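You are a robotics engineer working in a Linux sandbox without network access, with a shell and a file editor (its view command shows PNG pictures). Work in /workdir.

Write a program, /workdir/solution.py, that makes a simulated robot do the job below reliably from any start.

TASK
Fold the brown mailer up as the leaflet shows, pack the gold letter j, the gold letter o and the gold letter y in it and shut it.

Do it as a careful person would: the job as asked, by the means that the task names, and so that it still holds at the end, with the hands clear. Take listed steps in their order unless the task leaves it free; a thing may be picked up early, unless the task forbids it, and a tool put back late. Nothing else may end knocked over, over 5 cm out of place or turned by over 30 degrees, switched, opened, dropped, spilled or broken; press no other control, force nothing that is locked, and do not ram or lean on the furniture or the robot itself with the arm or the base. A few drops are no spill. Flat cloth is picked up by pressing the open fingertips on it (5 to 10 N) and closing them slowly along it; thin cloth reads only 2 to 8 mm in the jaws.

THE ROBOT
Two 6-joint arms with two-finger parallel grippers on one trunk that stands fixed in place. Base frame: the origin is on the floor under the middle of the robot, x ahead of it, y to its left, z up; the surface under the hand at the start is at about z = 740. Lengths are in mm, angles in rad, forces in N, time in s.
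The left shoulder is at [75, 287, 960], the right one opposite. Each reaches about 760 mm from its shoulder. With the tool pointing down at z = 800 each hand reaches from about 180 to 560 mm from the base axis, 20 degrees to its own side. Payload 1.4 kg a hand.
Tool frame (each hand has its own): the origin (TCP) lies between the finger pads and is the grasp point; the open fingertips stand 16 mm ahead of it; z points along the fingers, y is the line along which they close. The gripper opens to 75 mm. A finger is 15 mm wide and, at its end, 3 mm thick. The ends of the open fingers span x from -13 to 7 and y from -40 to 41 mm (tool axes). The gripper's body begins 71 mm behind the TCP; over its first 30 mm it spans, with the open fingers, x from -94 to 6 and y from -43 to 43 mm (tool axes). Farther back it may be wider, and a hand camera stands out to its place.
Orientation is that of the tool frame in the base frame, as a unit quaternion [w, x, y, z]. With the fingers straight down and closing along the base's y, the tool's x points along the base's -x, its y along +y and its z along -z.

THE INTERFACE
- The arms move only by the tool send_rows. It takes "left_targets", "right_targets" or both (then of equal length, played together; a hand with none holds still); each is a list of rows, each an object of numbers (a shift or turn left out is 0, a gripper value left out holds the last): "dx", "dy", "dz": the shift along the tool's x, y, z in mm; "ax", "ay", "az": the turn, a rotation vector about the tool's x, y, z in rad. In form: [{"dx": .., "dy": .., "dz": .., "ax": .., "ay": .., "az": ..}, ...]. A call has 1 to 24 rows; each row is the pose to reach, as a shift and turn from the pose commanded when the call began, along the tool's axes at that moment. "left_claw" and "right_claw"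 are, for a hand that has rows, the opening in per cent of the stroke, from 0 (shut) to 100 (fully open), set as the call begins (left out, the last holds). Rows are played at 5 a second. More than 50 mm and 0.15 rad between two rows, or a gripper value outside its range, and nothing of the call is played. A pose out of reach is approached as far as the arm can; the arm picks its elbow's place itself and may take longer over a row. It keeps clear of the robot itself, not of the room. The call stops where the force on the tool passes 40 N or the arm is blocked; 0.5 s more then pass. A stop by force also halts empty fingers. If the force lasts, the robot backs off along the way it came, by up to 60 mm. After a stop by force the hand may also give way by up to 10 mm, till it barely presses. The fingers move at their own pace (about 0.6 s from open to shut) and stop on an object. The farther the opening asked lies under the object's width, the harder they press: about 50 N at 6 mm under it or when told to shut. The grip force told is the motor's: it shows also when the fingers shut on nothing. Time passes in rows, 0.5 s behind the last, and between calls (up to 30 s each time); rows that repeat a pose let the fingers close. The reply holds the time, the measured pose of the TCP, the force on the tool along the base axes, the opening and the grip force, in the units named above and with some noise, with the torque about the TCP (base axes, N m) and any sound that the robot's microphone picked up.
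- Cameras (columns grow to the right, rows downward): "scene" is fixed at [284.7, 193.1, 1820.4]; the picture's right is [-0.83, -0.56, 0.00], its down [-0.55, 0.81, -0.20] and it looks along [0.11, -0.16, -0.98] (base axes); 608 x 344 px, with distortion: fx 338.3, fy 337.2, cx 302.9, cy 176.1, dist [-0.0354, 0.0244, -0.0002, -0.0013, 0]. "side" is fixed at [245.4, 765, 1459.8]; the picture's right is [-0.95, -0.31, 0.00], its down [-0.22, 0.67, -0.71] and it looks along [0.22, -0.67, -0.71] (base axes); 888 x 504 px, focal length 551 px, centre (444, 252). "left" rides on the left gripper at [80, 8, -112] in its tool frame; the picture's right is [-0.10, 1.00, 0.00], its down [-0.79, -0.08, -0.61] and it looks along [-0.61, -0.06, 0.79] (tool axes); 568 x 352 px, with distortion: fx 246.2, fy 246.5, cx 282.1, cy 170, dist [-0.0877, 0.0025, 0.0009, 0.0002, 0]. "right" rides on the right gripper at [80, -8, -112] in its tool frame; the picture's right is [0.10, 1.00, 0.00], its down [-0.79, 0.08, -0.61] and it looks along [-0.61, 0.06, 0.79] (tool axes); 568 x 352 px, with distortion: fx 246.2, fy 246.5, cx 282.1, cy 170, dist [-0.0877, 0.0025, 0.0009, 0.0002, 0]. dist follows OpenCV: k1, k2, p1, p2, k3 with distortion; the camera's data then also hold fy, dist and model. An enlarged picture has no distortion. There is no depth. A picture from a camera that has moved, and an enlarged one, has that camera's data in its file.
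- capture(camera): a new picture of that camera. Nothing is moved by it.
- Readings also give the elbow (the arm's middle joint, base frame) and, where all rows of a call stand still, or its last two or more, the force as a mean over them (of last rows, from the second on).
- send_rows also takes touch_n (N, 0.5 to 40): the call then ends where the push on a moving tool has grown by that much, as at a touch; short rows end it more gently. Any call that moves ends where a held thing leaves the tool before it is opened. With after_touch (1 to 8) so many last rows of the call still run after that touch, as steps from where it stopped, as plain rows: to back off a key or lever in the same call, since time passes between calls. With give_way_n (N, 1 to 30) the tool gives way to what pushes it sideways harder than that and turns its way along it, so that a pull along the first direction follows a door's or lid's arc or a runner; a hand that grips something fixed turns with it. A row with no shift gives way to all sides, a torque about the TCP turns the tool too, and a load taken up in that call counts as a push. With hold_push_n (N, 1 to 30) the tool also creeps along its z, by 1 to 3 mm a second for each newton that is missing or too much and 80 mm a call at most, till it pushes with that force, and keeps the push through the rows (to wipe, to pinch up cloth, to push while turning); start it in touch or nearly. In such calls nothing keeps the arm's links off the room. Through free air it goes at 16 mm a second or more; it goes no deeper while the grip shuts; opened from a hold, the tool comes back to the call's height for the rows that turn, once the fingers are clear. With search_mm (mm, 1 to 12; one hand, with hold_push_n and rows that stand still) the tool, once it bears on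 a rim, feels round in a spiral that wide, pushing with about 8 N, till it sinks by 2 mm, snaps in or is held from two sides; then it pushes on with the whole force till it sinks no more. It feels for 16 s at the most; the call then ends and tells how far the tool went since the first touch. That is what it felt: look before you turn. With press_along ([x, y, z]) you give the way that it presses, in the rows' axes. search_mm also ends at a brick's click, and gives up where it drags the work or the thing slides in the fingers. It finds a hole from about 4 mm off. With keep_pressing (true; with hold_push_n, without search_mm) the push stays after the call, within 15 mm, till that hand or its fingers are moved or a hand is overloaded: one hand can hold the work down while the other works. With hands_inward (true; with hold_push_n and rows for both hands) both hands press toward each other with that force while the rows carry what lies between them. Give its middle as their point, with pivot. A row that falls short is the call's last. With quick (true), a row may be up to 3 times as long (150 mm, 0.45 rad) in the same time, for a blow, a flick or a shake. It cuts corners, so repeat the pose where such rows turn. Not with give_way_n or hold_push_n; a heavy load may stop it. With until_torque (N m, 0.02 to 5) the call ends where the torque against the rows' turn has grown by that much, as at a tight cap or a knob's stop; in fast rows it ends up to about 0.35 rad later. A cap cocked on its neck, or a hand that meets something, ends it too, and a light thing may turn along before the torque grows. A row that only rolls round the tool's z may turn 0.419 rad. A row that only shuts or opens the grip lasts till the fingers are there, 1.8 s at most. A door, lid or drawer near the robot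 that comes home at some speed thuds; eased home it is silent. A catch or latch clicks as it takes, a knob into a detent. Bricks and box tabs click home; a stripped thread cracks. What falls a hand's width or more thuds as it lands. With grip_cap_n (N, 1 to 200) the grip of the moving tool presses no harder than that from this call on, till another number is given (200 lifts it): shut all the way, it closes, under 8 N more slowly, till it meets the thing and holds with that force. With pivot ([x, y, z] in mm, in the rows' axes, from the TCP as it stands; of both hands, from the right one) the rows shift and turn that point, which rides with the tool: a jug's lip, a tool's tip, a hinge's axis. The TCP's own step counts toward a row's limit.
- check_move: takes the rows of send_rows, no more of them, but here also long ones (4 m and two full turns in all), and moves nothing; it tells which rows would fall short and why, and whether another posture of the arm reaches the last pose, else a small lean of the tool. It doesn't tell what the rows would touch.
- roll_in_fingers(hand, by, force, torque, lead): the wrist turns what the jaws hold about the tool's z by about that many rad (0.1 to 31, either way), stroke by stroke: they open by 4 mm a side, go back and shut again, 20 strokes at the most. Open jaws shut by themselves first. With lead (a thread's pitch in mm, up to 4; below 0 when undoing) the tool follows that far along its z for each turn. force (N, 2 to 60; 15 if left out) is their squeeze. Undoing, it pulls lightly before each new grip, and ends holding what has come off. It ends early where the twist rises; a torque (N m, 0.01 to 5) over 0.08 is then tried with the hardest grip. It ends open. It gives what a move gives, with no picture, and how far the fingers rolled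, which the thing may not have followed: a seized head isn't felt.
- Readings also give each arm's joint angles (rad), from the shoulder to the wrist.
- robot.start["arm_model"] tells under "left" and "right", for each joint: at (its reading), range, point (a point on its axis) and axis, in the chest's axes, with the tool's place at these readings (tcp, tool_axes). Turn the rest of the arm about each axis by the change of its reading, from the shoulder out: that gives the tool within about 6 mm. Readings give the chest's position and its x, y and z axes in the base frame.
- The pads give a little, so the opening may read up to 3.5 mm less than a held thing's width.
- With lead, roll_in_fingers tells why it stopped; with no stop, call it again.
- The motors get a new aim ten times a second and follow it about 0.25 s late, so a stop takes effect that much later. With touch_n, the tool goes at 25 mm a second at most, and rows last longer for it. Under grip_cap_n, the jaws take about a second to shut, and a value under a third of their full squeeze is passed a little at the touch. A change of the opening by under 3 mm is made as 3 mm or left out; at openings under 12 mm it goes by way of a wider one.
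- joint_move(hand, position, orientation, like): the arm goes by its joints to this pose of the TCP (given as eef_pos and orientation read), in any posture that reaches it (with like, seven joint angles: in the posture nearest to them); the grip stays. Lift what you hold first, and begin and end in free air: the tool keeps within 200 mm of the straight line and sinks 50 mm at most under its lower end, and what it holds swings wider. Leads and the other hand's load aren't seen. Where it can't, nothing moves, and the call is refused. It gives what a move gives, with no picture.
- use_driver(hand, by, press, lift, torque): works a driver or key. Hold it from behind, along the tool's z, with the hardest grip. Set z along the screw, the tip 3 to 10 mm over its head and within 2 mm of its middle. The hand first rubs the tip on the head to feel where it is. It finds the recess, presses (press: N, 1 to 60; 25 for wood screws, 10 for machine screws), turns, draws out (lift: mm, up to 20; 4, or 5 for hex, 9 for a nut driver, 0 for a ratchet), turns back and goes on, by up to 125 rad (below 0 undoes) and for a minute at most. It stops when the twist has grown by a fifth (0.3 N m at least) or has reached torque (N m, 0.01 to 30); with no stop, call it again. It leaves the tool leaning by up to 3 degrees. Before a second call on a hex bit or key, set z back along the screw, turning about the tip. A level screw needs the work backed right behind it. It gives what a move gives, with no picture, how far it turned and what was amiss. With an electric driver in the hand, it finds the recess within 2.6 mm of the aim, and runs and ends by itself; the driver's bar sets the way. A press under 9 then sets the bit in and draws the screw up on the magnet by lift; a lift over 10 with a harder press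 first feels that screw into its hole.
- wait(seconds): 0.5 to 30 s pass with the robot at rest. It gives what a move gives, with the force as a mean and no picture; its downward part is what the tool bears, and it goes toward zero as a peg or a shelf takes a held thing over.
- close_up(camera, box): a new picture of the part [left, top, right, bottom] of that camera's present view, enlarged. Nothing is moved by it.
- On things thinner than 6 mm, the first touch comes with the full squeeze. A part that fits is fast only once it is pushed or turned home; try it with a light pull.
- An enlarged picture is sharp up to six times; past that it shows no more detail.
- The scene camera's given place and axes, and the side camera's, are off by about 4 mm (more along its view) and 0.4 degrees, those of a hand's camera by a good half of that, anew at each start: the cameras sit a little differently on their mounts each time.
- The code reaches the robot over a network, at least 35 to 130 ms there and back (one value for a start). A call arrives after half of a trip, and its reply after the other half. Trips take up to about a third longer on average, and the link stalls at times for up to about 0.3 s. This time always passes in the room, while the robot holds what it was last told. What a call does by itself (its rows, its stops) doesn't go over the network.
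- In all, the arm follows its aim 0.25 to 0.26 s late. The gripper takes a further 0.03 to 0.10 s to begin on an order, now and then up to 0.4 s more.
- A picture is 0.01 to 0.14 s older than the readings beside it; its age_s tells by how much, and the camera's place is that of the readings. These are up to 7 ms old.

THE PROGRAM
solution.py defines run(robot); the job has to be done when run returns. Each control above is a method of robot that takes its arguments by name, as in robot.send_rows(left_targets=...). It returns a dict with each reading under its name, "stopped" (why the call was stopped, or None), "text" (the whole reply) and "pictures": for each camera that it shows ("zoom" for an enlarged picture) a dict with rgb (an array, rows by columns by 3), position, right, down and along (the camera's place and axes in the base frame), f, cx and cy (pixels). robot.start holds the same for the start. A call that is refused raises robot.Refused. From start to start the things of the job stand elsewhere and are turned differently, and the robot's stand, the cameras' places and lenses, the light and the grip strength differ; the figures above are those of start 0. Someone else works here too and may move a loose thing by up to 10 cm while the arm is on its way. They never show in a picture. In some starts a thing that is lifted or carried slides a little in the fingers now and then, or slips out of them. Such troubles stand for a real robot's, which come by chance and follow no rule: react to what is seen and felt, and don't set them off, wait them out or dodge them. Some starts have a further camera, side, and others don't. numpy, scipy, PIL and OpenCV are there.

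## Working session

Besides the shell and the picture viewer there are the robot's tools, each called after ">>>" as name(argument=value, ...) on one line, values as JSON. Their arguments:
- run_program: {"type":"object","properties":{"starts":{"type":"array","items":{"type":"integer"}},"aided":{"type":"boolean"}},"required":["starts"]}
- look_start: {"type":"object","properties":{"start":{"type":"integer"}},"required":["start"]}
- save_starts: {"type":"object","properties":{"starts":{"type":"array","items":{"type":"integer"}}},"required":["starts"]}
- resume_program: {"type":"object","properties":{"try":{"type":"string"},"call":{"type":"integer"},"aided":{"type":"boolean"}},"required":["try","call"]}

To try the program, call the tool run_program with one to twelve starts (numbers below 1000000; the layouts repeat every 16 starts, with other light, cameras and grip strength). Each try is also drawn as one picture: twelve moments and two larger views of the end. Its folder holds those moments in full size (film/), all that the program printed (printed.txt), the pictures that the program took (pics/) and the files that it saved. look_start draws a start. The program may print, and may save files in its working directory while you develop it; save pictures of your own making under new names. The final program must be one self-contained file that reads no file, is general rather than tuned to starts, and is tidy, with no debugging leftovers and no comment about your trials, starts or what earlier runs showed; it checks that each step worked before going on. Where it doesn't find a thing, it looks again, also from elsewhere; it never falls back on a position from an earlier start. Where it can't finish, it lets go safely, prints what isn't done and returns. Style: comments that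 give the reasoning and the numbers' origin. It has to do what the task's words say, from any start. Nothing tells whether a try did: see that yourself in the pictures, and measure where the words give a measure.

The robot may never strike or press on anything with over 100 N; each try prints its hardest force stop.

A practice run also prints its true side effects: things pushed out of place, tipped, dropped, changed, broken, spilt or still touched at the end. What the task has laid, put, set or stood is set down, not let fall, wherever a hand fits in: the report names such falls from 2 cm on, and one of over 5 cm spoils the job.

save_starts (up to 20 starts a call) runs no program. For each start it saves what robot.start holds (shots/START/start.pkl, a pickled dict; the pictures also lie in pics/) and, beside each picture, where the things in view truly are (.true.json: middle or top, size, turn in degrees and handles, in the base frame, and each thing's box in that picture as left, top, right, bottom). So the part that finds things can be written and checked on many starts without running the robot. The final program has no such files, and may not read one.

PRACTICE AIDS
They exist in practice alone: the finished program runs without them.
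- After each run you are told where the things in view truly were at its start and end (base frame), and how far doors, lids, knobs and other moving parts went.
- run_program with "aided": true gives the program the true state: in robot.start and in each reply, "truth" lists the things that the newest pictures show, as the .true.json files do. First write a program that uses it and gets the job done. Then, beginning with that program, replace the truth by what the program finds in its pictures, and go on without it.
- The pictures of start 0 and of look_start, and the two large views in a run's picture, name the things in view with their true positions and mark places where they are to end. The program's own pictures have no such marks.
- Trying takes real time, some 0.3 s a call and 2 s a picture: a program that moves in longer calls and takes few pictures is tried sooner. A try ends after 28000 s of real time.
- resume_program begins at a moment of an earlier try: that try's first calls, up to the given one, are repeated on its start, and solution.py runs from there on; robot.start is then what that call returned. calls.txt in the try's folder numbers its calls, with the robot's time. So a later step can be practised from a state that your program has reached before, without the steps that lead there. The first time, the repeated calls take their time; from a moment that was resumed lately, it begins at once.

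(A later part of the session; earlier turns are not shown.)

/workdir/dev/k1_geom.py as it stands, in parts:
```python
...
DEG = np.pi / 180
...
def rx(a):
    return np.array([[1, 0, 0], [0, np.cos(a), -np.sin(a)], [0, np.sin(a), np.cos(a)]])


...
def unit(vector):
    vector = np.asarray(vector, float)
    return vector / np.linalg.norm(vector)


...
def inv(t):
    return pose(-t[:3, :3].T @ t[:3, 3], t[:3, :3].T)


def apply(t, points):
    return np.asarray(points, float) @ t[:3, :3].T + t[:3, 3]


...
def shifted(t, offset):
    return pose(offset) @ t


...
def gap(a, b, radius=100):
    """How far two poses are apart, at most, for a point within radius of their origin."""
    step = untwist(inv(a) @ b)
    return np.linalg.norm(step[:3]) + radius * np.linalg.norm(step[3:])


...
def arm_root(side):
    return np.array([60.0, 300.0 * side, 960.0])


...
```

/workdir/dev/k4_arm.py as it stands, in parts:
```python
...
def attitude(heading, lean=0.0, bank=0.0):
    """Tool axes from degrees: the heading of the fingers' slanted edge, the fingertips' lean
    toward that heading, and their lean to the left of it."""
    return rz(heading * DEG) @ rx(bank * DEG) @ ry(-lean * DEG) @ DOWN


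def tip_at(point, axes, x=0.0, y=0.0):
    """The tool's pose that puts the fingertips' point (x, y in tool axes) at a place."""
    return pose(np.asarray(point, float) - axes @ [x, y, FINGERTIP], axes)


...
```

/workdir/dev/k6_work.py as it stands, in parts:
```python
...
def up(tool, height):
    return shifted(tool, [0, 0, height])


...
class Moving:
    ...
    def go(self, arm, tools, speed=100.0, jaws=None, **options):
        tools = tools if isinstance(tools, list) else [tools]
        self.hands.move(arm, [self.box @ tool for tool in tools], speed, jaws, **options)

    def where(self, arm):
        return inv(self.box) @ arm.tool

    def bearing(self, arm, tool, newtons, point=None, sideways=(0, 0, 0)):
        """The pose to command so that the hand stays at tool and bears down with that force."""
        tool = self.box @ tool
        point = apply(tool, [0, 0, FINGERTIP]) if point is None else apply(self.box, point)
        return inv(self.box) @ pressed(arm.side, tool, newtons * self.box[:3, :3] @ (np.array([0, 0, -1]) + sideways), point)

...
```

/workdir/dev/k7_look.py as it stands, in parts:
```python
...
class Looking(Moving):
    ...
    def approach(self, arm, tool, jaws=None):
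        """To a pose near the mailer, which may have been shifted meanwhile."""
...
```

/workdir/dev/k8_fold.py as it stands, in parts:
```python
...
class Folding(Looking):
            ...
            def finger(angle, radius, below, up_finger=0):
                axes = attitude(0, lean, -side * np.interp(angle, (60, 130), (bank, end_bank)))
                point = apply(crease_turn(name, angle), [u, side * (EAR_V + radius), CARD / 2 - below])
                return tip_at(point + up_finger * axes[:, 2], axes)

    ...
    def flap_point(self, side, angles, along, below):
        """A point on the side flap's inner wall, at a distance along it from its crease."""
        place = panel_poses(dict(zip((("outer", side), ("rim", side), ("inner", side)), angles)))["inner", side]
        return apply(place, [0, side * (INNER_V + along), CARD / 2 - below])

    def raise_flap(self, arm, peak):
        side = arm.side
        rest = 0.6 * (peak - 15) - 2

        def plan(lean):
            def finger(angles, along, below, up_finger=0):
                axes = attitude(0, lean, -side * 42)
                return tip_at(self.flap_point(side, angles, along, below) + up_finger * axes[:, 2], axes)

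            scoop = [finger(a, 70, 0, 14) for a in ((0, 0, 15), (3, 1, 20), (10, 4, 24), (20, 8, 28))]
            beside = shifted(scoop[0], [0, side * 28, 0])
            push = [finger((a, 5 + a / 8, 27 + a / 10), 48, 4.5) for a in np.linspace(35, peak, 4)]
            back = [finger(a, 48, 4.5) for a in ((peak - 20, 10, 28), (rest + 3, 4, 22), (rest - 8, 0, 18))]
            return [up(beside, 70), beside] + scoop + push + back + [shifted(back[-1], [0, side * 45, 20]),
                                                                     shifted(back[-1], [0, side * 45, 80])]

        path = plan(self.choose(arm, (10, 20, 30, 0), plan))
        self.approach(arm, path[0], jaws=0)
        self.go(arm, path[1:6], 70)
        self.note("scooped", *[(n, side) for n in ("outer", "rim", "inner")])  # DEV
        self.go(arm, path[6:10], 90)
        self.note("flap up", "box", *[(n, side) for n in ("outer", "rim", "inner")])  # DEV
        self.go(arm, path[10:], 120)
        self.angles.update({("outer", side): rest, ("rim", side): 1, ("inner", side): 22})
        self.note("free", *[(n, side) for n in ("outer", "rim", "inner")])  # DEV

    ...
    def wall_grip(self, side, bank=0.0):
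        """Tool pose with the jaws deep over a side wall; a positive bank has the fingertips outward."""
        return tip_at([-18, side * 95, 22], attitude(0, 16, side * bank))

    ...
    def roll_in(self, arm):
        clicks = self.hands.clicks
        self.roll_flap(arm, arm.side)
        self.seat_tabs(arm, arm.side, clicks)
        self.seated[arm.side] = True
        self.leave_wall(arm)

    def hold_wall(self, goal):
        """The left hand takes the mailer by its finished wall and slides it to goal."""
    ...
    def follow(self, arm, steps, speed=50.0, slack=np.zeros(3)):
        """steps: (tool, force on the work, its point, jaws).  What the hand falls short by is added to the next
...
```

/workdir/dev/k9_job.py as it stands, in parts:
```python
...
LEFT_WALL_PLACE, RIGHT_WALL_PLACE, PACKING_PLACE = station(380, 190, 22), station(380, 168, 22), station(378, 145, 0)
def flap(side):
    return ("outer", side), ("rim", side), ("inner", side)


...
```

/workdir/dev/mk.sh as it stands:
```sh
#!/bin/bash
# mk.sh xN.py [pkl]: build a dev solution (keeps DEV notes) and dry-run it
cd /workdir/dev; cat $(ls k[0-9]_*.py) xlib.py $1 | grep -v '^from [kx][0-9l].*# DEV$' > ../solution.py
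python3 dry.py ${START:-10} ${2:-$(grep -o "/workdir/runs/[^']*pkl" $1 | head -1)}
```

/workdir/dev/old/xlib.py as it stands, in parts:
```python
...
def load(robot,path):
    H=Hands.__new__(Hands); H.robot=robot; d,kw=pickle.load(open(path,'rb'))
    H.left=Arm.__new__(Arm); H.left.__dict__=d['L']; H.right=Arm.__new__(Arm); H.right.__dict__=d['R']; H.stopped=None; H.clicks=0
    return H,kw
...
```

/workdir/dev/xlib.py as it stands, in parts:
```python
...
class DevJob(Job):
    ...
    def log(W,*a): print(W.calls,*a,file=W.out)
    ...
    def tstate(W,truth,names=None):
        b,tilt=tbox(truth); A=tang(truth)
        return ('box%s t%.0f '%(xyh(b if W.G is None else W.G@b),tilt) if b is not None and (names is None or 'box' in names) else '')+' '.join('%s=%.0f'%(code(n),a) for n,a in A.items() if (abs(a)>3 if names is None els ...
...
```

```bash
cd /workdir/dev; cat > x22.py <<'E'
from xlib import *  # DEV
class J(DevJob):
    def roll_flap(self, arm, side):
        names = flap(side)
        def hand(angles, along, opening, bank, newtons=0.0, past=0.0):
            axes, total = attitude(0, 16, -side * bank), sum(angles) * DEG
            spot = self.flap_point(side, angles, along, 1.5) - 22 * U + past * axes[:, 2]
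            tool = tip_at(spot, axes, y=-side * (opening / 2 + 1.5))
            return self.bearing(arm, tool, 1, spot, [0, -side * newtons * np.sin(total), 1 + newtons * np.cos(total)])
        rise = [hand((a, 2, 21), 72, 20, 30, 0, 16) if a < 50 else hand((a, 3, 23), np.interp(a, (50, 88), (54, 44)), 20, 30)
                for a in np.linspace(self.angles["outer", side] - 3, 88, 8)]
        start = shifted(rise[0], [0, side * 25, 0])
        self.approach(arm, up(start, 100), jaws=20)
        self.go(arm, [start] + rise, 80)
        self.note("up", "box", *names)
        self.go(arm, hand((90, 5, 27), 43, 56, 26, 2), 50, jaws=56, rest=1)
        for total, along, bank, newtons in ((45,42,26,3), (65,40,24,4), (85,40,20,4), (105,40,16,4), (125,42,12,3), (140,50,6,1), (152,62,0,0)):
            angles = (90, 0.15 * total, 0.85 * total)
            self.angles.update(dict(zip(names, angles)))
            self.go(arm, hand(angles, along, 56, bank, newtons), 70)
            self.note("fold", *names)
        self.go(arm, self.wall_grip(side), jaws=0, grip_cap_n=25, rest=3)
        self.note("shut", "box", *names)
    def seat_tabs(self, arm, side, clicks):
        g = lambda z: tip_at([12, side * 95, z], attitude(0, 40))
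        N = flap(side)
        self.go(arm, self.where(arm), jaws=arm.width + 8, grip_cap_n=200, rest=1)
        self.go(arm, g(32), 80, rest=1); self.note("lean", "box", *N)
        self.go(arm, g(32), jaws=0, rest=3); self.note("hard", "box", *N)
        self.go(arm, g(32), jaws=16, rest=2); self.note("ease", "box", *N)
        for z in (26, 20, 14, 8):
            self.go(arm, g(z), 30, rest=1); self.note("z%d" % z, *N)
        self.robot.close_up(camera="side", box=[330, 130, 630, 330])
        for n in (10, 20):
            self.go(arm, self.bearing(arm, g(14), n, np.array([-48, side * 95, 79])), 30, rest=1); self.note("press %d" % n, "box", *N)
        self.go(arm, inv(self.box) @ arm.aim, jaws=0, rest=3); self.note("close", "box", *N)
        self.go(arm, inv(self.box) @ arm.aim, jaws=14, rest=3); self.note("open", "box", *N)
        self.go(arm, self.where(arm), 40)
def run(robot):
    W = J(robot, pickle.load(open('/workdir/runs/049_start96/build_left_wall_366.pkl', 'rb')))
    if W.dry: W.look = lambda: 0
    W.hold_wall(RIGHT_WALL_PLACE); W.roll_in(W.right)
E
START=0 ./mk.sh x22.py 2>&1 | grep -v tight
```

```text
dry ok, calls 33
```

>>> resume_program(try="049_start96", call=366, aided=true)

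```text
start 96: the program ran to its end; ended at 774 s after 38 calls; force stops 0; side effects: joy box left side is still touched; joy box left inner is still touched; picture: runs/050_start96/film.png
truly, at the start (base frame, mm): brown mailer middle [359.0, 178.0, 741.0], turned -94.0 degrees; gold letter j middle [430.0, -298.0, 757.0], turned -148.0 degrees; brown mailer inside top [363.0, 177.0, 743.0], turned -94.0 degrees; gold letter o middle [384.0, -223.0, 757.0], turned -148.0 degrees; gold letter y middle [338.0, -148.0, 757.0], turned -148.0 degrees; brown mailer right front ear middle [253.0, 62.0, 741.0], turned to -0.0 degrees (shut 90.0, open 0.0); brown mailer front wall middle [260.0, 184.0, 741.0], turned to 0.0 degrees (shut 90.0, open 0.0); order board middle [384.0, -223.0, 744.0], turned -148.0 degrees; brown mailer right outer wall middle [350.0, 42.0, 741.0], turned to 0.0 degrees (shut 90.0, open 0.0); brown mailer right wall top middle [347.0, 1.0, 741.0], turned to 0.0 degrees (shut 90.0, open 0.0); brown mailer right inner wall middle [345.0, -39.0, 741.0], turned to 0.0 degrees (shut 90.0, open 0.0); brown mailer right back ear middle [448.0, 49.0, 741.0], turned to 0.0 degrees (shut 90.0, open 0.0); brown mailer back wall middle [458.0, 171.0, 741.0], turned to -0.0 degrees (shut 90.0, open 0.0); brown mailer left front ear middle [269.0, 306.0, 741.0], turned to -0.0 degrees (shut 90.0, open 0.0); brown mailer left outer wall middle [368.0, 313.0, 741.0], turned to 0.0 degrees (shut 90.0, open 0.0); brown mailer left wall top middle [370.0, 354.0, 741.0], turned to 0.0 degrees (shut 90.0, open 0.0)
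truly, at the end (base frame, mm): brown mailer middle [380.0, 179.0, 742.0], turned -67.0 degrees; gold letter j middle [430.0, -298.0, 757.0], turned -148.0 degrees; brown mailer inside top [384.0, 180.0, 744.0], turned -67.0 degrees; gold letter o middle [384.0, -223.0, 757.0], turned -148.0 degrees; gold letter y middle [338.0, -148.0, 757.0], turned -148.0 degrees; brown mailer left front ear middle [310.0, 252.0, 779.0], turned to 89.5 degrees (shut 90.0, open 0.0); brown mailer left outer wall middle [342.0, 269.0, 779.0], turned to 89.7 degrees (shut 90.0, open 0.0); brown mailer left inner wall middle [344.0, 263.0, 781.0], turned to 98.3 degrees (shut 90.0, open 0.0); brown mailer left wall top middle [343.0, 267.0, 817.0], turned to 82.0 degrees (shut 90.0, open 0.0); brown mailer right inner wall middle [423.0, 78.0, 818.0], turned to 74.4 degrees (shut 90.0, open 0.0); brown mailer left back ear middle [374.0, 280.0, 778.0], turned to 89.6 degrees (shut 90.0, open 0.0); brown mailer right front ear middle [385.0, 77.0, 780.0], turned to 89.2 degrees (shut 90.0, open 0.0); brown mailer right wall top middle [437.0, 46.0, 805.0], turned to 38.6 degrees (shut 90.0, open 0.0); brown mailer right lid wing middle [483.0, 98.0, 878.0], turned to 0.7 degrees (shut 90.0, open 0.0); brown mailer right outer wall middle [428.0, 67.0, 773.0], turned to 51.4 degrees (shut 90.0, open 0.0); brown mailer front wall middle [322.0, 154.0, 780.0], turned to 87.2 degrees (shut 90.0, open 0.0)
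truly, parts that move: brown mailer right front ear turns from 90 (shut) to 0 (open) degrees: -0 at the start, -0 to 171.9 on the way, 89.2 at the end; brown mailer front wall turns from 90 (shut) to 0 (open) degrees: 0 at the start, -4 to 90.1 on the way, 87.2 at the end; brown mailer right outer wall turns from 90 (shut) to 0 (open) degrees: 0 at the start, -0.1 to 90.4 on the way, 51.4 at the end; brown mailer right wall top turns from 90 (shut) to 0 (open) degrees: 0 at the start, -0.4 to 69.8 on the way, 38.6 at the end; brown mailer right inner wall turns from 90 (shut) to 0 (open) degrees: 0 at the start, 0 to 131.8 on the way, 74.4 at the end; brown mailer right back ear turns from 90 (shut) to 0 (open) degrees: 0 at the start, 0 to 171.4 on the way, 89.5 at the end; brown mailer back wall turns from 90 (shut) to 0 (open) degrees: -0 at the start, -0.7 to 90.5 on the way, 90.1 at the end; brown mailer left front ear turns from 90 (shut) to 0 (open) degrees: -0 at the start, -0 to 172 on the way, 89.5 at the end
```

```bash
cd /workdir; d=$(ls -d runs/050*); cat $d/log.txt | cut -c1-170; ls $d/pics
```

```text
369  look moved [-0.   0.6  0.2] err [-2.9  0.4  0.1] share 0.95 170
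371 wall held l [-19.  95.  21.] F [ 1. -0.  0.] w 8.6 box[387. 195.  24.] t0 
372  look moved [ 0.4 -0.7  0.1] err [-2.6 -0.3  0.1] share 0.97 188
375  look moved [1.2 2.8 0.6] err [-3.1  1.4  0.3] share 0.96 162
377 up r [-20. -96. 122.] F [-2.  0.  0.] w 19.9 box[383. 171.  22.] t0 Ri=40 Rt=10 Ro=75
379 fold r [-23. -88. 105.] F [3. 1. 2.] w 55.9 Ri=39 Rt=9 Ro=89
380 fold r [-25. -82.  91.] F [-0. -1.  3.] w 55.9 Ri=49 Rt=13 Ro=90
381 fold r [-25. -84.  76.] F [-1.  0.  2.] w 55.9 Rt=13 Ri=76 Ro=87
382 fold r [-26. -96.  59.] F [1. 1. 4.] w 55.9 Rt=12 Ri=107 Ro=80
383 fold r [-25. -96.  59.] F [-4. -2.  4.] w 55.9 Rt=12 Ri=109 Ro=80
384 fold r [-24. -92.  46.] F [-3. -1.  1.] w 56.2 Rt=10 Ri=124 Ro=87
385 fold r [-20. -89.  36.] F [-1. -0.  2.] w 55.9 Ri=132 Ro=89 Rt=10
386 shut r [-16. -94.  27.] F [-4. -2. -0.] w 15.4 box[383. 171.  22.] t0 Ri=129 Ro=90 Rt=42
388 lean r [  0. -92.  26.] F [ 2.  3. -0.] w 23.5 box[387. 173.  24.] t0 Ri=130 Ro=90 Rt=34
389 hard r [  1. -98.  25.] F [-0.  1. -1.] w 8.4 box[388. 174.  24.] t0 Ro=90 Ri=123 Rt=57
390 ease r [  2. -96.  26.] F [-1. -0. -1.] w 14.4 box[389. 173.  24.] t0 Ro=90 Ri=124 Rt=49
391 z26 r [  3. -96.  26.] F [-1. -1.  2.] w 14.2 Ro=90 Ri=124 Rt=50
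392 z20 r [  8. -94.  23.] F [-1. -1.  1.] w 16.8 Ro=90 Ri=126 Rt=45
393 z14 r [  8. -94.  23.] F [-2. -1.  3.] w 16.6 Ro=90 Ri=125 Rt=47
394 z8 r [  8. -95.  22.] F [-3. -1.  6.] w 16.3 Ro=90 Ri=124 Rt=48
396  * stopped in row 6 (right hand): the held thing left the tool; the commanded pose is now the measured one
397 press 10 r [  7. -93.  20.] F [-3. -2. 15.] w 16.1 box[389. 174.  24.] t0 Ro=90 Ri=120 Rt=53
398 press 20 r [  7. -93.  17.] F [-2.  0. 19.] w 16.1 box[388. 174.  24.] t0 Ro=90 Ri=108 Rt=66
399 close r [  7. -95.  17.] F [-3. -2. 20.] w 8.6 box[388. 175.  24.] t0 Ro=90 Ri=110 Rt=70
400 open r [  8. -94.  17.] F [-3. -1. 20.] w 13.9 box[388. 175.  24.] t0 Ro=90 Ri=109 Rt=69
416_zoom.json
416_zoom.png
419_zoom.json
419_zoom.png
422_zoom.json
422_zoom.png
426_zoom.json
426_zoom.png
446_zoom.json
446_zoom.png
```

```bash
cd /workdir; d=$(ls -d runs/050*); ls $d/film; cat $d/calls.txt | tail -14; python3 -c "
from PIL import Image
im=Image.open('$d/pics/446_zoom.png'); print(im.size)"
```

```text
00_0s.png
01_36s.png
02_59s.png
03_96s.png
04_130s.png
05_188s.png
06_236s.png
07_334s.png
08_421s.png
09_586s.png
10_686s.png
11_774s.png
391 752.5 s send_rows
392 754.0 s send_rows
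393 755.0 s send_rows
394 756.0 s send_rows
395 756.1 s close_up
396 758.1 s send_rows
397 761.2 s send_rows
398 763.2 s send_rows
399 764.8 s send_rows
400 766.5 s send_rows
401 769.5 s send_rows
402 770.5 s send_rows
403 772.5 s send_rows
404 773.9 s send_rows
(888, 504)
```

View /workdir/runs/050_start96/pics/446_zoom.png

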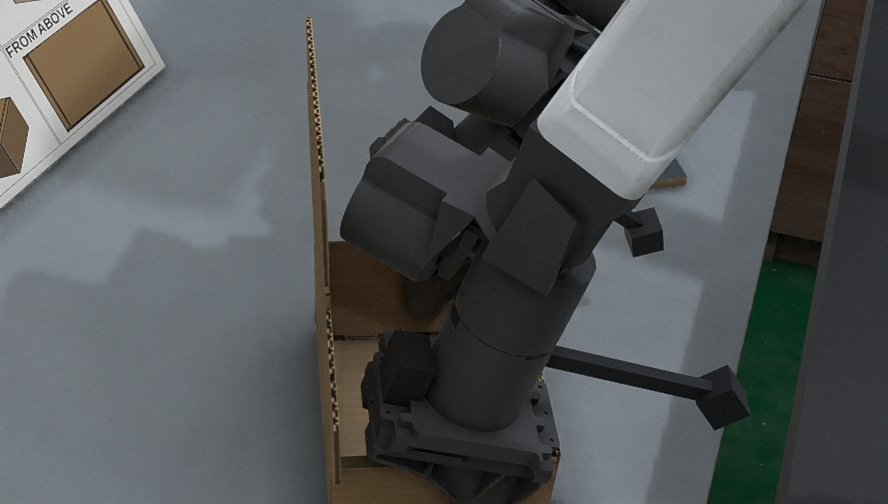

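```bash
cd /workdir/dev; python3 - <<'E'
s=open('x22.py').read()
a=s.index('        self.go(arm, g(32), jaws=0'); b=s.index('def run(')
s=s[:a]+'''        self.go(arm, g(24), jaws=13, rest=2); self.note("ease", "box", *N)
        for n in (15, 30):
            p = self.bearing(arm, g(18), n, np.array([-48, side * 95, 79]))
            self.go(arm, p, 60, rest=1); self.note("press %d lead %.0f" % (n, gap(p, g(18), 0)), "box", *N)
        for j in (11, 10, 9, 8, 0):
            if self.hands.clicks - clicks < 2:
                self.go(arm, p, jaws=j, rest=3); self.note("jaws %d g%.0f" % (j, self.hands.reply[arm.hand + "_grasp_force"]), "box", *N)
        self.go(arm, self.where(arm), 60); self.note("off", "box", *N)
'''+s[b:]
open('x22.py','w').write(s)
E
START=0 ./mk.sh x22.py 2>&1 | grep -v tight
```

```text
dry ok, calls 25
```

>>> resume_program(try="049_start96", call=366, aided=true)

```text
start 96: the program ran to its end; ended at 770 s after 35 calls; force stops 0; side effects: joy box left side is still touched; joy box left inner is still touched; picture: runs/051_start96/film.png
truly, at the start (base frame, mm): brown mailer middle [359.0, 178.0, 741.0], turned -94.0 degrees; gold letter j middle [430.0, -298.0, 757.0], turned -148.0 degrees; brown mailer inside top [363.0, 177.0, 743.0], turned -94.0 degrees; gold letter o middle [384.0, -223.0, 757.0], turned -148.0 degrees; gold letter y middle [338.0, -148.0, 757.0], turned -148.0 degrees; brown mailer right front ear middle [253.0, 62.0, 741.0], turned to -0.0 degrees (shut 90.0, open 0.0); brown mailer front wall middle [260.0, 184.0, 741.0], turned to 0.0 degrees (shut 90.0, open 0.0); order board middle [384.0, -223.0, 744.0], turned -148.0 degrees; brown mailer right outer wall middle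 [350.0, 42.0, 741.0], turned to 0.0 degrees (shut 90.0, open 0.0); brown mailer right wall top middle [347.0, 1.0, 741.0], turned to 0.0 degrees (shut 90.0, open 0.0); brown mailer right inner wall middle [345.0, -39.0, 741.0], turned to 0.0 degrees (shut 90.0, open 0.0); brown mailer right back ear middle [448.0, 49.0, 741.0], turned to 0.0 degrees (shut 90.0, open 0.0); brown mailer back wall middle [458.0, 171.0, 741.0], turned to -0.0 degrees (shut 90.0, open 0.0); brown mailer left front ear middle [269.0, 306.0, 741.0], turned to -0.0 degrees (shut 90.0, open 0.0); brown mailer left outer wall middle [368.0, 313.0, 741.0], turned to 0.0 degrees (shut 90.0, open 0.0); brown mailer left wall top middle [370.0, 354.0, 741.0], turned to 0.0 degrees (shut 90.0, open 0.0)
truly, at the end (base frame, mm): brown mailer middle [379.0, 178.0, 742.0], turned -68.0 degrees; gold letter j middle [430.0, -298.0, 757.0], turned -148.0 degrees; brown mailer inside top [382.0, 179.0, 744.0], turned -68.0 degrees; gold letter o middle [384.0, -223.0, 757.0], turned -148.0 degrees; gold letter y middle [338.0, -148.0, 757.0], turned -148.0 degrees; brown mailer left front ear middle [309.0, 252.0, 779.0], turned to 89.5 degrees (shut 90.0, open 0.0); brown mailer left outer wall middle [341.0, 269.0, 779.0], turned to 89.7 degrees (shut 90.0, open 0.0); brown mailer left inner wall middle [344.0, 263.0, 781.0], turned to 98.5 degrees (shut 90.0, open 0.0); brown mailer left wall top middle [342.0, 266.0, 817.0], turned to 81.8 degrees (shut 90.0, open 0.0); brown mailer right inner wall middle [420.0, 77.0, 817.0], turned to 76.9 degrees (shut 90.0, open 0.0); brown mailer right front ear middle [382.0, 76.0, 781.0], turned to 88.8 degrees (shut 90.0, open 0.0); brown mailer right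 wall top middle [434.0, 44.0, 806.0], turned to 38.1 degrees (shut 90.0, open 0.0); brown mailer right lid wing middle [481.0, 97.0, 878.0], turned to 0.7 degrees (shut 90.0, open 0.0); brown mailer right outer wall middle [425.0, 65.0, 773.0], turned to 51.4 degrees (shut 90.0, open 0.0); brown mailer front wall middle [320.0, 154.0, 780.0], turned to 86.9 degrees (shut 90.0, open 0.0); brown mailer right back ear middle [446.0, 103.0, 779.0], turned to 89.2 degrees (shut 90.0, open 0.0)
truly, parts that move: brown mailer right front ear turns from 90 (shut) to 0 (open) degrees: -0 at the start, -0 to 90.2 on the way, 88.8 at the end; brown mailer front wall turns from 90 (shut) to 0 (open) degrees: 0 at the start, 0 to 86.9 on the way, 86.9 at the end; brown mailer right outer wall turns from 90 (shut) to 0 (open) degrees: 0 at the start, 0 to 90.4 on the way, 51.4 at the end; brown mailer right wall top turns from 90 (shut) to 0 (open) degrees: 0 at the start, 0 to 69.1 on the way, 38.1 at the end; brown mailer right inner wall turns from 90 (shut) to 0 (open) degrees: 0 at the start, 0 to 135.2 on the way, 76.9 at the end; brown mailer right back ear turns from 90 (shut) to 0 (open) degrees: 0 at the start, 0 to 90.1 on the way, 89.2 at the end; brown mailer back wall turns from 90 (shut) to 0 (open) degrees: -0 at the start, -0 to 90.2 on the way, 89.9 at the end; brown mailer left front ear turns from 90 (shut) to 0 (open) degrees: -0 at the start, -0 to 89.7 on the way, 89.5 at the end
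```

```bash
cd /workdir; d=$(ls -d runs/051*); cat $d/log.txt | cut -c1-170 | tail -14
```

```text
384 fold r [-22. -92.  46.] F [3. 2. 2.] w 56.2 Rt=10 Ri=125 Ro=87
385 fold r [-21. -90.  36.] F [-5. -2.  1.] w 56.2 Ri=133 Ro=89 Rt=10
386 shut r [-17. -91.  27.] F [-2. -1.  4.] w 25.2 box[385. 171.  22.] t0 Ri=135 Ro=90 Rt=25
388 lean r [  5. -88.  26.] F [0. 2. 0.] w 33.4 box[386. 172.  22.] t0 Ri=135 Ro=90 Rt=20
389 ease r [  7. -95.  25.] F [-1. -1.  1.] w 13.7 box[386. 173.  23.] t0 Ro=90 Ri=125 Rt=49
390  * stopped in row 5 (right hand): the held thing left the tool; the commanded pose is now the measured one
391 press 15 lead 82 r [  5. -95.  18.] F [-3. -2. 15.] w 12.5 box[386. 173.  23.] t0 Ro=90 Ri=119 Rt=57
392 press 30 lead 90 r [  4. -95.  17.] F [-3. -1. 18.] w 12.5 box[386. 173.  23.] t0 Ro=90 Ri=117 Rt=59
393 jaws 11 g1 r [  4. -95.  17.] F [-2. -0. 16.] w 10.6 box[386. 173.  23.] t0 Ro=90 Ri=115 Rt=64
394 jaws 10 g2 r [  5. -95.  17.] F [-2. -1. 18.] w 10.3 box[386. 173.  23.] t0 Ro=90 Ri=110 Rt=69
395 jaws 9 g50 r [  5. -96.  17.] F [-2. -1. 18.] w 8.4 box[386. 173.  23.] t0 Ro=90 Ri=111 Rt=69
396 jaws 8 g50 r [  5. -96.  17.] F [-2. -1. 18.] w 8.4 box[386. 174.  23.] t0 Ro=90 Ri=111 Rt=69
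397 jaws 0 g50 r [  5. -96.  17.] F [-2. -1. 18.] w 8.4 box[386. 174.  23.] t0 Ro=90 Ri=111 Rt=69
398 off r [  7. -96.  21.] F [-1. -1.  2.] w 8.4 box[386. 174.  23.] t0 Ro=90 Ri=111 Rt=69
```

```bash
cd /workdir/dev; cat > x22.py <<'E'
from xlib import *  # DEV
class J(DevJob):
    def roll_flap(self, arm, side):
        names = flap(side)
        def hand(angles, along, opening, bank, newtons=0.0, past=0.0):
            axes, total = attitude(0, 16, -side * bank), sum(angles) * DEG
            spot = self.flap_point(side, angles, along, 1.5) - 22 * U + past * axes[:, 2]
            force = newtons * rx(side * total) @ [0, 0.4 * side, 1]
            return tip_at(spot, axes, y=-side * (opening / 2 + 1.5)), force, spot, opening
        rise = [hand((a, 2, 21), 72, 20, 30, 0, 16)[0] for a in np.linspace(self.angles["outer", side] - 3, 48, 4)]
        rise += [hand((a, 3, 23), along, 20, 28)[0] for a, along in ((62, 48), (76, 32), (86, 18))]
        start = shifted(rise[0], [0, side * 25, 0])
        self.approach(arm, up(start, 100), jaws=20)
        self.go(arm, [start] + rise, 80)
        self.note("up", "box", *names)
        self.angles.update(dict(zip(names, (90, 45, 45))))
        slack = np.zeros(3)
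        for rim, inner, along, opening, bank, newtons in ((3, 23, 15, 44, 24, 2), (5, 26, 15, 44, 24, 3), (12, 38, 18, 44, 22, 6), (26, 44, 21, 44, 20, 7), (42, 45, 24, 44, 20, 7),
                (58, 45, 28, 44, 20, 6), (74, 45, 32, 44, 18, 5), (90, 45, 36, 40, 14, 5), (88, 56, 46, 32, 8, 2), (80, 72, 62, 36, 0, 0)):
            slack = self.follow(arm, [hand((90, rim, inner), along, opening, bank, newtons)], slack=slack)
            t = apply(self.where(arm), [0, -side * (opening / 2 + 1.5), 16]); t = np.array([98.3 - side * t[1], t[2] - 76.5])
            self.log("   r %.1f phi %.0f" % (np.hypot(*t), np.degrees(np.arctan2(*t))), self.tstate(self.hands.reply.get('truth'), names + ("box",)))
        self.go(arm, up(self.wall_grip(side), -5), jaws=0, grip_cap_n=25, rest=3)
        self.note("shut", "box", *names)
    def seat_tabs(self, arm, side, clicks):
        g = lambda z: tip_at([12, side * 95, z], attitude(0, 40))
        N = flap(side)
        self.go(arm, g(24), jaws=14, grip_cap_n=200, rest=2); self.note("ease", "box", *N)
        away = self.box[:3, :3].T @ unit((self.box[:3, 3] - arm_root(side)) * [1, 1, 0])
        p = self.bearing(arm, g(19), 22, np.array([-48, side * 95, 79]), 0.35 * away)
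        self.go(arm, p, 80, rest=1); self.note("press lead %.0f" % gap(p, g(19), 0), "box", *N)
        for j in (0, 10, 9.5, 9, 0):
            if self.hands.clicks - clicks < 2:
                self.go(arm, p, jaws=j, rest=3); self.note("jaws %.1f g%.0f" % (j, self.hands.reply[arm.hand + "_grasp_force"]), "box", *N)
        self.go(arm, self.where(arm), 60); self.note("off", "box", *N)
def run(robot):
    W = J(robot, pickle.load(open('/workdir/runs/049_start96/build_left_wall_366.pkl', 'rb')))
    if W.dry: W.look = lambda: 0
    W.hold_wall(RIGHT_WALL_PLACE); W.roll_in(W.right)
E
START=0 ./mk.sh x22.py 2>&1 | grep -v tight
```

```text
dry ok, calls 24
```

>>> resume_program(try="049_start96", call=366, aided=true)

```text
start 96: the program crashed; ended at 753 s after 24 calls; force stops 0; side effects: joy box right inner is still touched; joy box left side is still touched; joy box left inner is still touched; picture: runs/052_start96/film.png
truly, at the start (base frame, mm): brown mailer middle [359.0, 178.0, 741.0], turned -94.0 degrees; gold letter j middle [430.0, -298.0, 757.0], turned -148.0 degrees; brown mailer inside top [363.0, 177.0, 743.0], turned -94.0 degrees; gold letter o middle [384.0, -223.0, 757.0], turned -148.0 degrees; gold letter y middle [338.0, -148.0, 757.0], turned -148.0 degrees; brown mailer right front ear middle [253.0, 62.0, 741.0], turned to -0.0 degrees (shut 90.0, open 0.0); brown mailer front wall middle [260.0, 184.0, 741.0], turned to 0.0 degrees (shut 90.0, open 0.0); order board middle [384.0, -223.0, 744.0], turned -148.0 degrees; brown mailer right outer wall middle [350.0, 42.0, 741.0], turned to 0.0 degrees (shut 90.0, open 0.0); brown mailer right wall top middle [347.0, 1.0, 741.0], turned to 0.0 degrees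 (shut 90.0, open 0.0); brown mailer right inner wall middle [345.0, -39.0, 741.0], turned to 0.0 degrees (shut 90.0, open 0.0); brown mailer right back ear middle [448.0, 49.0, 741.0], turned to 0.0 degrees (shut 90.0, open 0.0); brown mailer back wall middle [458.0, 171.0, 741.0], turned to -0.0 degrees (shut 90.0, open 0.0); brown mailer left front ear middle [269.0, 306.0, 741.0], turned to -0.0 degrees (shut 90.0, open 0.0); brown mailer left outer wall middle [368.0, 313.0, 741.0], turned to 0.0 degrees (shut 90.0, open 0.0); brown mailer left wall top middle [370.0, 354.0, 741.0], turned to 0.0 degrees (shut 90.0, open 0.0)
truly, at the end (base frame, mm): brown mailer middle [394.0, 196.0, 742.0], turned -61.0 degrees; gold letter j middle [430.0, -298.0, 757.0], turned -148.0 degrees; brown mailer inside top [398.0, 198.0, 743.0], turned -61.0 degrees; gold letter o middle [384.0, -223.0, 757.0], turned -148.0 degrees; gold letter y middle [338.0, -148.0, 757.0], turned -148.0 degrees; brown mailer left front ear middle [317.0, 262.0, 780.0], turned to 89.8 degrees (shut 90.0, open 0.0); brown mailer left outer wall middle [346.0, 282.0, 780.0], turned to 90.2 degrees (shut 90.0, open 0.0); brown mailer left inner wall middle [349.0, 276.0, 781.0], turned to 97.5 degrees (shut 90.0, open 0.0); brown mailer left wall top middle [348.0, 278.0, 818.0], turned to 82.9 degrees (shut 90.0, open 0.0); brown mailer right inner wall middle [454.0, 89.0, 811.0], turned to 108.4 degrees (shut 90.0, open 0.0); brown mailer right lid wing middle [506.0, 126.0, 876.0], turned to 0.8 degrees (shut 90.0, open 0.0); brown mailer right back ear middle [470.0, 131.0, 778.0], turned to 92.8 degrees (shut 90.0, open 0.0); brown mailer right wall top middle [470.0, 60.0, 795.0], turned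 to 7.4 degrees (shut 90.0, open 0.0); brown mailer right outer wall middle [456.0, 86.0, 767.0], turned to 43.0 degrees (shut 90.0, open 0.0); brown mailer right front ear middle [409.0, 97.0, 779.0], turned to 92.2 degrees (shut 90.0, open 0.0); brown mailer front wall middle [339.0, 165.0, 779.0], turned to 87.0 degrees (shut 90.0, open 0.0)
truly, parts that move: brown mailer right front ear turns from 90 (shut) to 0 (open) degrees: -0 at the start, -0 to 119.7 on the way, 92.2 at the end; brown mailer front wall turns from 90 (shut) to 0 (open) degrees: 0 at the start, 0 to 87 on the way, 87 at the end; brown mailer right outer wall turns from 90 (shut) to 0 (open) degrees: 0 at the start, 0 to 63.9 on the way, 43 at the end; brown mailer right wall top turns from 90 (shut) to 0 (open) degrees: 0 at the start, 0 to 13.8 on the way, 7.4 at the end; brown mailer right inner wall turns from 90 (shut) to 0 (open) degrees: 0 at the start, 0 to 109.4 on the way, 108.4 at the end; brown mailer right back ear turns from 90 (shut) to 0 (open) degrees: 0 at the start, 0 to 131.5 on the way, 92.8 at the end; brown mailer back wall turns from 90 (shut) to 0 (open) degrees: -0 at the start, -0 to 90.2 on the way, 90.1 at the end; brown mailer left front ear turns from 90 (shut) to 0 (open) degrees: -0 at the start, -0 to 89.9 on the way, 89.8 at the end
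Traceback (most recent call last):
  File "solution.py", line 1900, in run
    W.hold_wall(RIGHT_WALL_PLACE); W.roll_in(W.right)
                                   ~~~~~~~~~^^^^^^^^^
  File "solution.py", line 1370, in roll_in
    self.seat_tabs(arm, arm.side, clicks)
    ~~~~~~~~~~~~~~^^^^^^^^^^^^^^^^^^^^^^^
  File "solution.py", line 1892, in seat_tabs
    self.go(arm, p, 80, rest=1); self.note("press lead %.0f" % gap(p, g(19), 0), "box", *N)
    ~~~~~~~^^^^^^^^^^^^^^^^^^^^
  File "solution.py", line 856, in go
    self.hands.move(arm, [self.box @ tool for tool in tools], speed, jaws, **options)
    ~~~~~~~~~~~~~~~^^^^^^^^^^^^^^^^^^^^^^^^^^^^^^^^^^^^^^^^^^^^^^^^^^^^^^^^^^^^^^^^^^
  File "solution.py", line 644, in move
    done = self.play(arm, rows[:24], **options)
  File "solution.py", line 623, in play
    raise Setback(reply["stopped"])
<run_path>.Setback: stopped in row 7 (right hand): the arm was blocked; the commanded pose is now the measured one
```

```bash
cd /workdir; d=$(ls -d runs/052*); cat $d/log.txt | cut -c1-170 | tail -36
```

```text
369  look moved [-0.1  0.5  0.2] err [-3.   0.3  0.1] share 0.95 171
371 wall held l [-19.  95.  22.] F [ 2. -1.  0.] w 8.6 box[388. 194.  24.] t0 
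372  look moved [ 0.8 -1.1  0.1] err [-2.7  0.5  0.2] share 0.98 181
377 up r [ -17. -110.  103.] F [ 0. -1.  1.] w 20.4 box[383. 172.  22.] t0 Ri=69 Rt=14 Ro=55
378 follow [-4. -7. -7.] r [ -17. -105.   97.] F [-4. -3.  2.] w 44.4 box[383. 172.  22.] t0 
378    r 34.0 phi 25 box[383. 172.  22.] t0 Ri=71 Rt=12 Ro=64
379 follow [ -7. -13. -10.] r [ -18. -104.   92.] F [ 2. -0.  1.] w 44.4 box[383. 172.  22.] t0 
379    r 30.1 phi 31 box[383. 172.  22.] t0 Ri=78 Rt=12 Ro=62
380 follow [ -9. -14. -10.] r [ -19. -104.   87.] F [ 3. -3.  6.] w 44.4 box[383. 172.  22.] t0 
380    r 25.6 phi 37 box[383. 172.  22.] t0 Ri=86 Rt=12 Ro=60
381 follow [-10.  -7.  -8.] r [ -19. -106.   81.] F [ 0. -3.  6.] w 44.4 box[383. 172.  22.] t0 
381    r 19.2 phi 47 box[383. 172.  22.] t0 Ri=96 Rt=12 Ro=57
382 follow [-12.  11.  -3.] r [ -19. -115.   71.] F [ 2. -5.  6.] w 44.4 box[382. 172.  22.] t0 
382    r 5.6 phi 81 box[382. 172.  22.] t0 Ri=108 Rt=11 Ro=46
383 follow [-14.  14.  -6.] r [ -19. -112.   70.] F [-1. -6. 10.] w 44.6 box[382. 173.  22.] t0 
383    r 9.0 phi 97 box[382. 173.  22.] t0 Ri=108 Rt=11 Ro=47
384 follow [-14.  14. -14.] r [ -18. -110.   69.] F [-1. -8. 14.] w 44.2 box[382. 173.  22.] t0 
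384    r 11.0 phi 101 box[382. 173.  22.] t0 Ri=108 Rt=11 Ro=48
385 follow [-14.  14. -14.] r [ -18. -107.   69.] F [-5. -9. 19.] w 39.8 box[382. 173.  22.] t0 
385    r 12.7 phi 108 box[382. 173.  22.] t0 Ri=109 Rt=11 Ro=49
386 follow [-14.  14. -14.] r [ -18. -102.   72.] F [-3. -8. 20.] w 31.2 box[382. 174.  22.] t0 
386    r 14.4 phi 104 box[382. 174.  22.] t0 Ri=109 Rt=10 Ro=50
387 follow [-14.  14. -14.] r [ -17. -101.   75.] F [-4. -8. 20.] w 35.3 box[382. 174.  22.] t0 
387    r 17.5 phi 102 box[382. 174.  22.] t0 Ri=109 Rt=10 Ro=52
388 shut r [-14. -90.  73.] F [-5. -2. 15.] w 0.0 box[382. 174.  22.] t0 Ri=109 Rt=10 Ro=51
389 ease r [ 45. -84.  77.] F [-1. -2.  7.] w 13.9 box[401. 189.  29.] t0 Ri=109 Rt=10 Ro=51
390  * stops so far: 1 | stopped in row 7 (right hand): the arm was blocked; the commanded pose is now the measured one
```

```bash
cd /workdir/dev; cp k8_fold.py old/k8_049.py; cp k7_look.py old/k7_049.py; cp k9_job.py old/k9_049.py; cp k6_work.py old/k6_049.py; python3 - <<'E'
s=open('k8_fold.py').read()
s=s.replace('''        rest = 0.6 * (peak - 15) - 2

''','''        start, rest = self.angles.get(("outer", side), 0), 0.6 * (peak - 15) - 2

''')
s=s.replace('''scoop = [finger(a, 70, 0, 14) for a in ((0, 0, 15), (3, 1, 20), (10, 4, 24), (20, 8, 28))]''','''scoop = [finger(np.add(a, (start, 0, 0)), 70, 0, 14) for a in ((0, 0, 15), (3, 1, 20), (10, 4, 24), (20, 8, 28))]''')
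s=s.replace('''for a in np.linspace(35, peak, 4)]''','''for a in np.linspace(start + 35, peak, 4)]''')
open('k8_fold.py','w').write(s)
s=open('x22.py').read()
a=s.index('        rise = [hand((a, 2'); b=s.index('        self.note("up"')
s=s[:a]+'''        if self.angles["outer", side] < 35:
            self.raise_flap(arm, 86)
        rise = [hand((a, 0, 0), -16, 10, np.interp(a, (45, 88), (44, 28)))[0] for a in np.linspace(self.angles["outer", side] - 4, 90, 5)]
        start = shifted(rise[0], [0, side * 25, 0])
        self.approach(arm, shifted(start, [0, side * 30, 70]), jaws=10)
        self.go(arm, [start] + rise, 80)
'''+s[b:]
s=s.replace('((3, 23, 15, 44, 24, 2), (5, 26, 15,','((1, 21, -6, 44, 26, 2), (3, 23, 8, 44, 24, 2), (5, 26, 15,')
open('x22.py','w').write(s)
E
CARD=1 START=0 ./mk.sh x22.py 2>&1 | grep -v tight
```

```text
!!  hold_wall 1379 l card ('front ear', 1) -0 call 3 
!!  hold_wall 1379 l card ('back ear', 1) -0 call 3 
!!  hold_wall 1379 l card ('outer', 1) -3 call 3 
!!  hold_wall 1379 l card ('rim', 1) -4 call 3 
!!  hold_wall 1379 l card ('inner', 1) -3 call 3 
!!  slide 1210 l card ('front ear', 1) -8 call 4 
!!  slide 1210 l card ('back ear', 1) -3 call 4 
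!!  slide 1210 l card ('outer', 1) -9 call 4 
!!  slide 1210 l card ('rim', 1) -9 call 4 
!!  slide 1210 l card ('inner', 1) -9 call 4 
!!  raise_flap 1283 r card ('wing', -1) -12 call 7 
!!  raise_flap 1285 r card ('wing', -1) -7 call 8 
!!  roll_flap 1876 r card ('inner', -1) -13 call 11 
!!  follow 1459 r card ('inner', -1) -9 call 22 
!!  follow 1459 r card ('outer', -1) 0 call 22 
!!  follow 1459 r card ('rim', -1) 0 call 22 
!!  roll_flap 1885 r card ('front ear', -1) -0 call 23 
!!  roll_flap 1885 r card ('back ear', -1) -0 call 23 
!!  roll_flap 1885 r card ('outer', -1) -3 call 23 
!!  roll_flap 1885 r card ('rim', -1) -3 call 23 
!!  roll_flap 1885 r card ('inner', -1) -11 call 23 
!!  seat_tabs 1890 r card ('inner', -1) -11 call 24 
!!  seat_tabs 1893 r card ('rim', -1) -1 call 25 
!!  seat_tabs 1893 r card ('inner', -1) -12 call 25 
!!  seat_tabs 1897 r card ('rim', -1) -1 call 26 
!!  seat_tabs 1897 r card ('inner', -1) -12 call 26 
!!  leave_wall 1387 r card ('rim', -1) -1 call 27 
!!  leave_wall 1387 r card ('inner', -1) -12 call 27 
!!  leave_wall 1388 r card ('inner', -1) -12 call 28 
!!  leave_wall 1389 r card ('inner', -1) -5 call 29 
dry ok, calls 30
```

>>> resume_program(try="049_start96", call=366, aided=true)

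```text
start 96: the program ran to its end; ended at 779 s after 41 calls; force stops 0; side effects: joy box left side is still touched; joy box left inner is still touched; picture: runs/053_start96/film.png
truly, at the start (base frame, mm): brown mailer middle [359.0, 178.0, 741.0], turned -94.0 degrees; gold letter j middle [430.0, -298.0, 757.0], turned -148.0 degrees; brown mailer inside top [363.0, 177.0, 743.0], turned -94.0 degrees; gold letter o middle [384.0, -223.0, 757.0], turned -148.0 degrees; gold letter y middle [338.0, -148.0, 757.0], turned -148.0 degrees; brown mailer right front ear middle [253.0, 62.0, 741.0], turned to -0.0 degrees (shut 90.0, open 0.0); brown mailer front wall middle [260.0, 184.0, 741.0], turned to 0.0 degrees (shut 90.0, open 0.0); order board middle [384.0, -223.0, 744.0], turned -148.0 degrees; brown mailer right outer wall middle [350.0, 42.0, 741.0], turned to 0.0 degrees (shut 90.0, open 0.0); brown mailer right wall top middle [347.0, 1.0, 741.0], turned to 0.0 degrees (shut 90.0, open 0.0); brown mailer right inner wall middle [345.0, -39.0, 741.0], turned to 0.0 degrees (shut 90.0, open 0.0); brown mailer right back ear middle [448.0, 49.0, 741.0], turned to 0.0 degrees (shut 90.0, open 0.0); brown mailer back wall middle [458.0, 171.0, 741.0], turned to -0.0 degrees (shut 90.0, open 0.0); brown mailer left front ear middle [269.0, 306.0, 741.0], turned to -0.0 degrees (shut 90.0, open 0.0); brown mailer left outer wall middle [368.0, 313.0, 741.0], turned to 0.0 degrees (shut 90.0, open 0.0); brown mailer left wall top middle [370.0, 354.0, 741.0], turned to 0.0 degrees (shut 90.0, open 0.0)
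truly, at the end (base frame, mm): brown mailer middle [377.0, 178.0, 741.0], turned -68.0 degrees; gold letter j middle [430.0, -298.0, 757.0], turned -148.0 degrees; brown mailer inside top [380.0, 180.0, 743.0], turned -68.0 degrees; gold letter o middle [384.0, -223.0, 757.0], turned -148.0 degrees; gold letter y middle [338.0, -148.0, 757.0], turned -148.0 degrees; brown mailer left front ear middle [310.0, 254.0, 777.0], turned to 89.6 degrees (shut 90.0, open 0.0); brown mailer left outer wall middle [340.0, 269.0, 779.0], turned to 90.1 degrees (shut 90.0, open 0.0); brown mailer left inner wall middle [342.0, 263.0, 780.0], turned to 98.3 degrees (shut 90.0, open 0.0); brown mailer left wall top middle [341.0, 266.0, 817.0], turned to 82.0 degrees (shut 90.0, open 0.0); brown mailer right front ear middle [382.0, 77.0, 777.0], turned to 89.6 degrees (shut 90.0, open 0.0); brown mailer right lid wing middle [481.0, 96.0, 876.0], turned to -0.0 degrees (shut 90.0, open 0.0); brown mailer front wall middle [320.0, 155.0, 779.0], turned to 90.9 degrees (shut 90.0, open 0.0); brown mailer right back ear middle [444.0, 103.0, 778.0], turned to 89.4 degrees (shut 90.0, open 0.0); brown mailer right outer wall middle [427.0, 54.0, 755.0], turned to 21.8 degrees (shut 90.0, open 0.0); brown mailer right wall top middle [441.0, 19.0, 771.0], turned to -1.0 degrees (shut 90.0, open 0.0); brown mailer right inner wall middle [452.0, -8.0, 798.0], turned to 23.9 degrees (shut 90.0, open 0.0)
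truly, parts that move: brown mailer right front ear turns from 90 (shut) to 0 (open) degrees: -0 at the start, -0 to 102.9 on the way, 89.6 at the end; brown mailer front wall turns from 90 (shut) to 0 (open) degrees: 0 at the start, 0 to 91 on the way, 90.9 at the end; brown mailer right outer wall turns from 90 (shut) to 0 (open) degrees: 0 at the start, 0 to 68.1 on the way, 21.8 at the end; brown mailer right wall top turns from 90 (shut) to 0 (open) degrees: 0 at the start, -1 to 12.3 on the way, -1 at the end; brown mailer right inner wall turns from 90 (shut) to 0 (open) degrees: 0 at the start, 0 to 57.7 on the way, 23.9 at the end; brown mailer right back ear turns from 90 (shut) to 0 (open) degrees: 0 at the start, 0 to 90.8 on the way, 89.4 at the end; brown mailer back wall turns from 90 (shut) to 0 (open) degrees: -0 at the start, -0 to 90.2 on the way, 88.8 at the end; brown mailer left front ear turns from 90 (shut) to 0 (open) degrees: -0 at the start, -0 to 89.7 on the way, 89.6 at the end
```

```bash
cd /workdir; d=$(ls -d runs/053*); cat $d/log.txt | cut -c1-170 | tail -40 | sed 's/box\[[^]]*\] t0 $//' | grep -v follow
```

```text
369  look moved [-0.1  0.1  0.2] err [-3.  -0.1  0.1] share 0.95 173
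371 wall held l [-19.  95.  22.] F [-1.  1.  2.] w 8.6 
372  look moved [ 1.  -0.1  0.3] err [-2.9  0.1  0.4] share 0.97 184
375  look moved [ 4.3  1.6 -0.4] err [-0.9  0.5  0.3] share 0.90 155
378 flap up r [  2. -74. 126.] F [-1. -1.  1.] w 0.0 box[383. 172.  22.] t0 Ri=58 Rt=12 Ro=68
382  look moved [-3.1  0.7  1.1] err [-3.   0.9  0.4] share 0.97 156
384 up r [ -23. -106.   62.] F [-1.  1.  0.] w 10.1 box[383. 171.  22.] t0 Ro=21 Rt=-1 Ri=24
385    r 7.4 phi 88 box[383. 171.  22.] t0 Ro=22 Rt=-1 Ri=24
386    r 14.7 phi 15 box[383. 171.  22.] t0 Ro=22 Rt=-1 Ri=24
387    r 24.2 phi 24 box[383. 171.  22.] t0 Ro=22 Rt=-1 Ri=24
388    r 32.0 phi 48 box[383. 171.  22.] t0 Ro=22 Rt=-1 Ri=24
389    r 22.3 phi 82 box[383. 171.  22.] t0 Ro=22 Rt=-1 Ri=24
390    r 17.2 phi 104 box[383. 171.  22.] t0 Ro=22 Rt=-1 Ri=24
391    r 23.9 phi 120 box[383. 171.  22.] t0 Ro=22 Rt=-1 Ri=24
392    r 33.9 phi 129 box[383. 171.  22.] t0 Ro=22 Rt=-1 Ri=24
393    r 40.3 phi 143 box[383. 171.  22.] t0 Ro=22 Rt=-1 Ri=24
394    r 47.9 phi 129 box[383. 171.  22.] t0 Ro=22 Rt=-1
395    r 63.1 phi 130 box[383. 171.  22.] t0 Ro=22 Rt=-1
396 shut r [-19. -96.  13.] F [-6. -3.  1.] w 2.4 box[384. 171.  22.] t0 Ro=22 Rt=-1 Ri=24
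397 ease r [ 12. -96.  19.] F [ 0. -0. -1.] w 14.4 box[384. 171.  22.] t0 Ro=22 Rt=-1 Ri=24
398 press lead 78 r [ 11. -94.  11.] F [-4. -4. 16.] w 14.6 box[383. 171.  22.] t0 Ro=22 Rt=-1 Ri=24
399 jaws 0.0 g50 r [ 12. -94.  11.] F [-4. -3. 15.] w 2.2 box[384. 171.  22.] t0 Ro=22 Rt=-1 Ri=24
400 jaws 10.0 g1 r [ 12. -90.  11.] F [-2. -2. 15.] w 10.3 box[384. 171.  22.] t0 Ro=22 Rt=-1 Ri=24
401 jaws 9.5 g1 r [ 12. -90.  11.] F [-3. -2. 16.] w 10.3 box[384. 171.  22.] t0 Ro=22 Rt=-1 Ri=24
402 jaws 9.0 g1 r [ 12. -90.  12.] F [-3. -3. 14.] w 10.3 box[384. 171.  22.] t0 Ro=22 Rt=-1 Ri=24
403 jaws 0.0 g50 r [ 13. -93.  11.] F [-1. -2. 16.] w 2.2 box[384. 171.  22.] t0 Ro=22 Rt=-1 Ri=24
404 off r [ 16. -95.  15.] F [1. 0. 4.] w 2.2 box[384. 171.  22.] t0 Ro=22 Rt=-1 Ri=24
```

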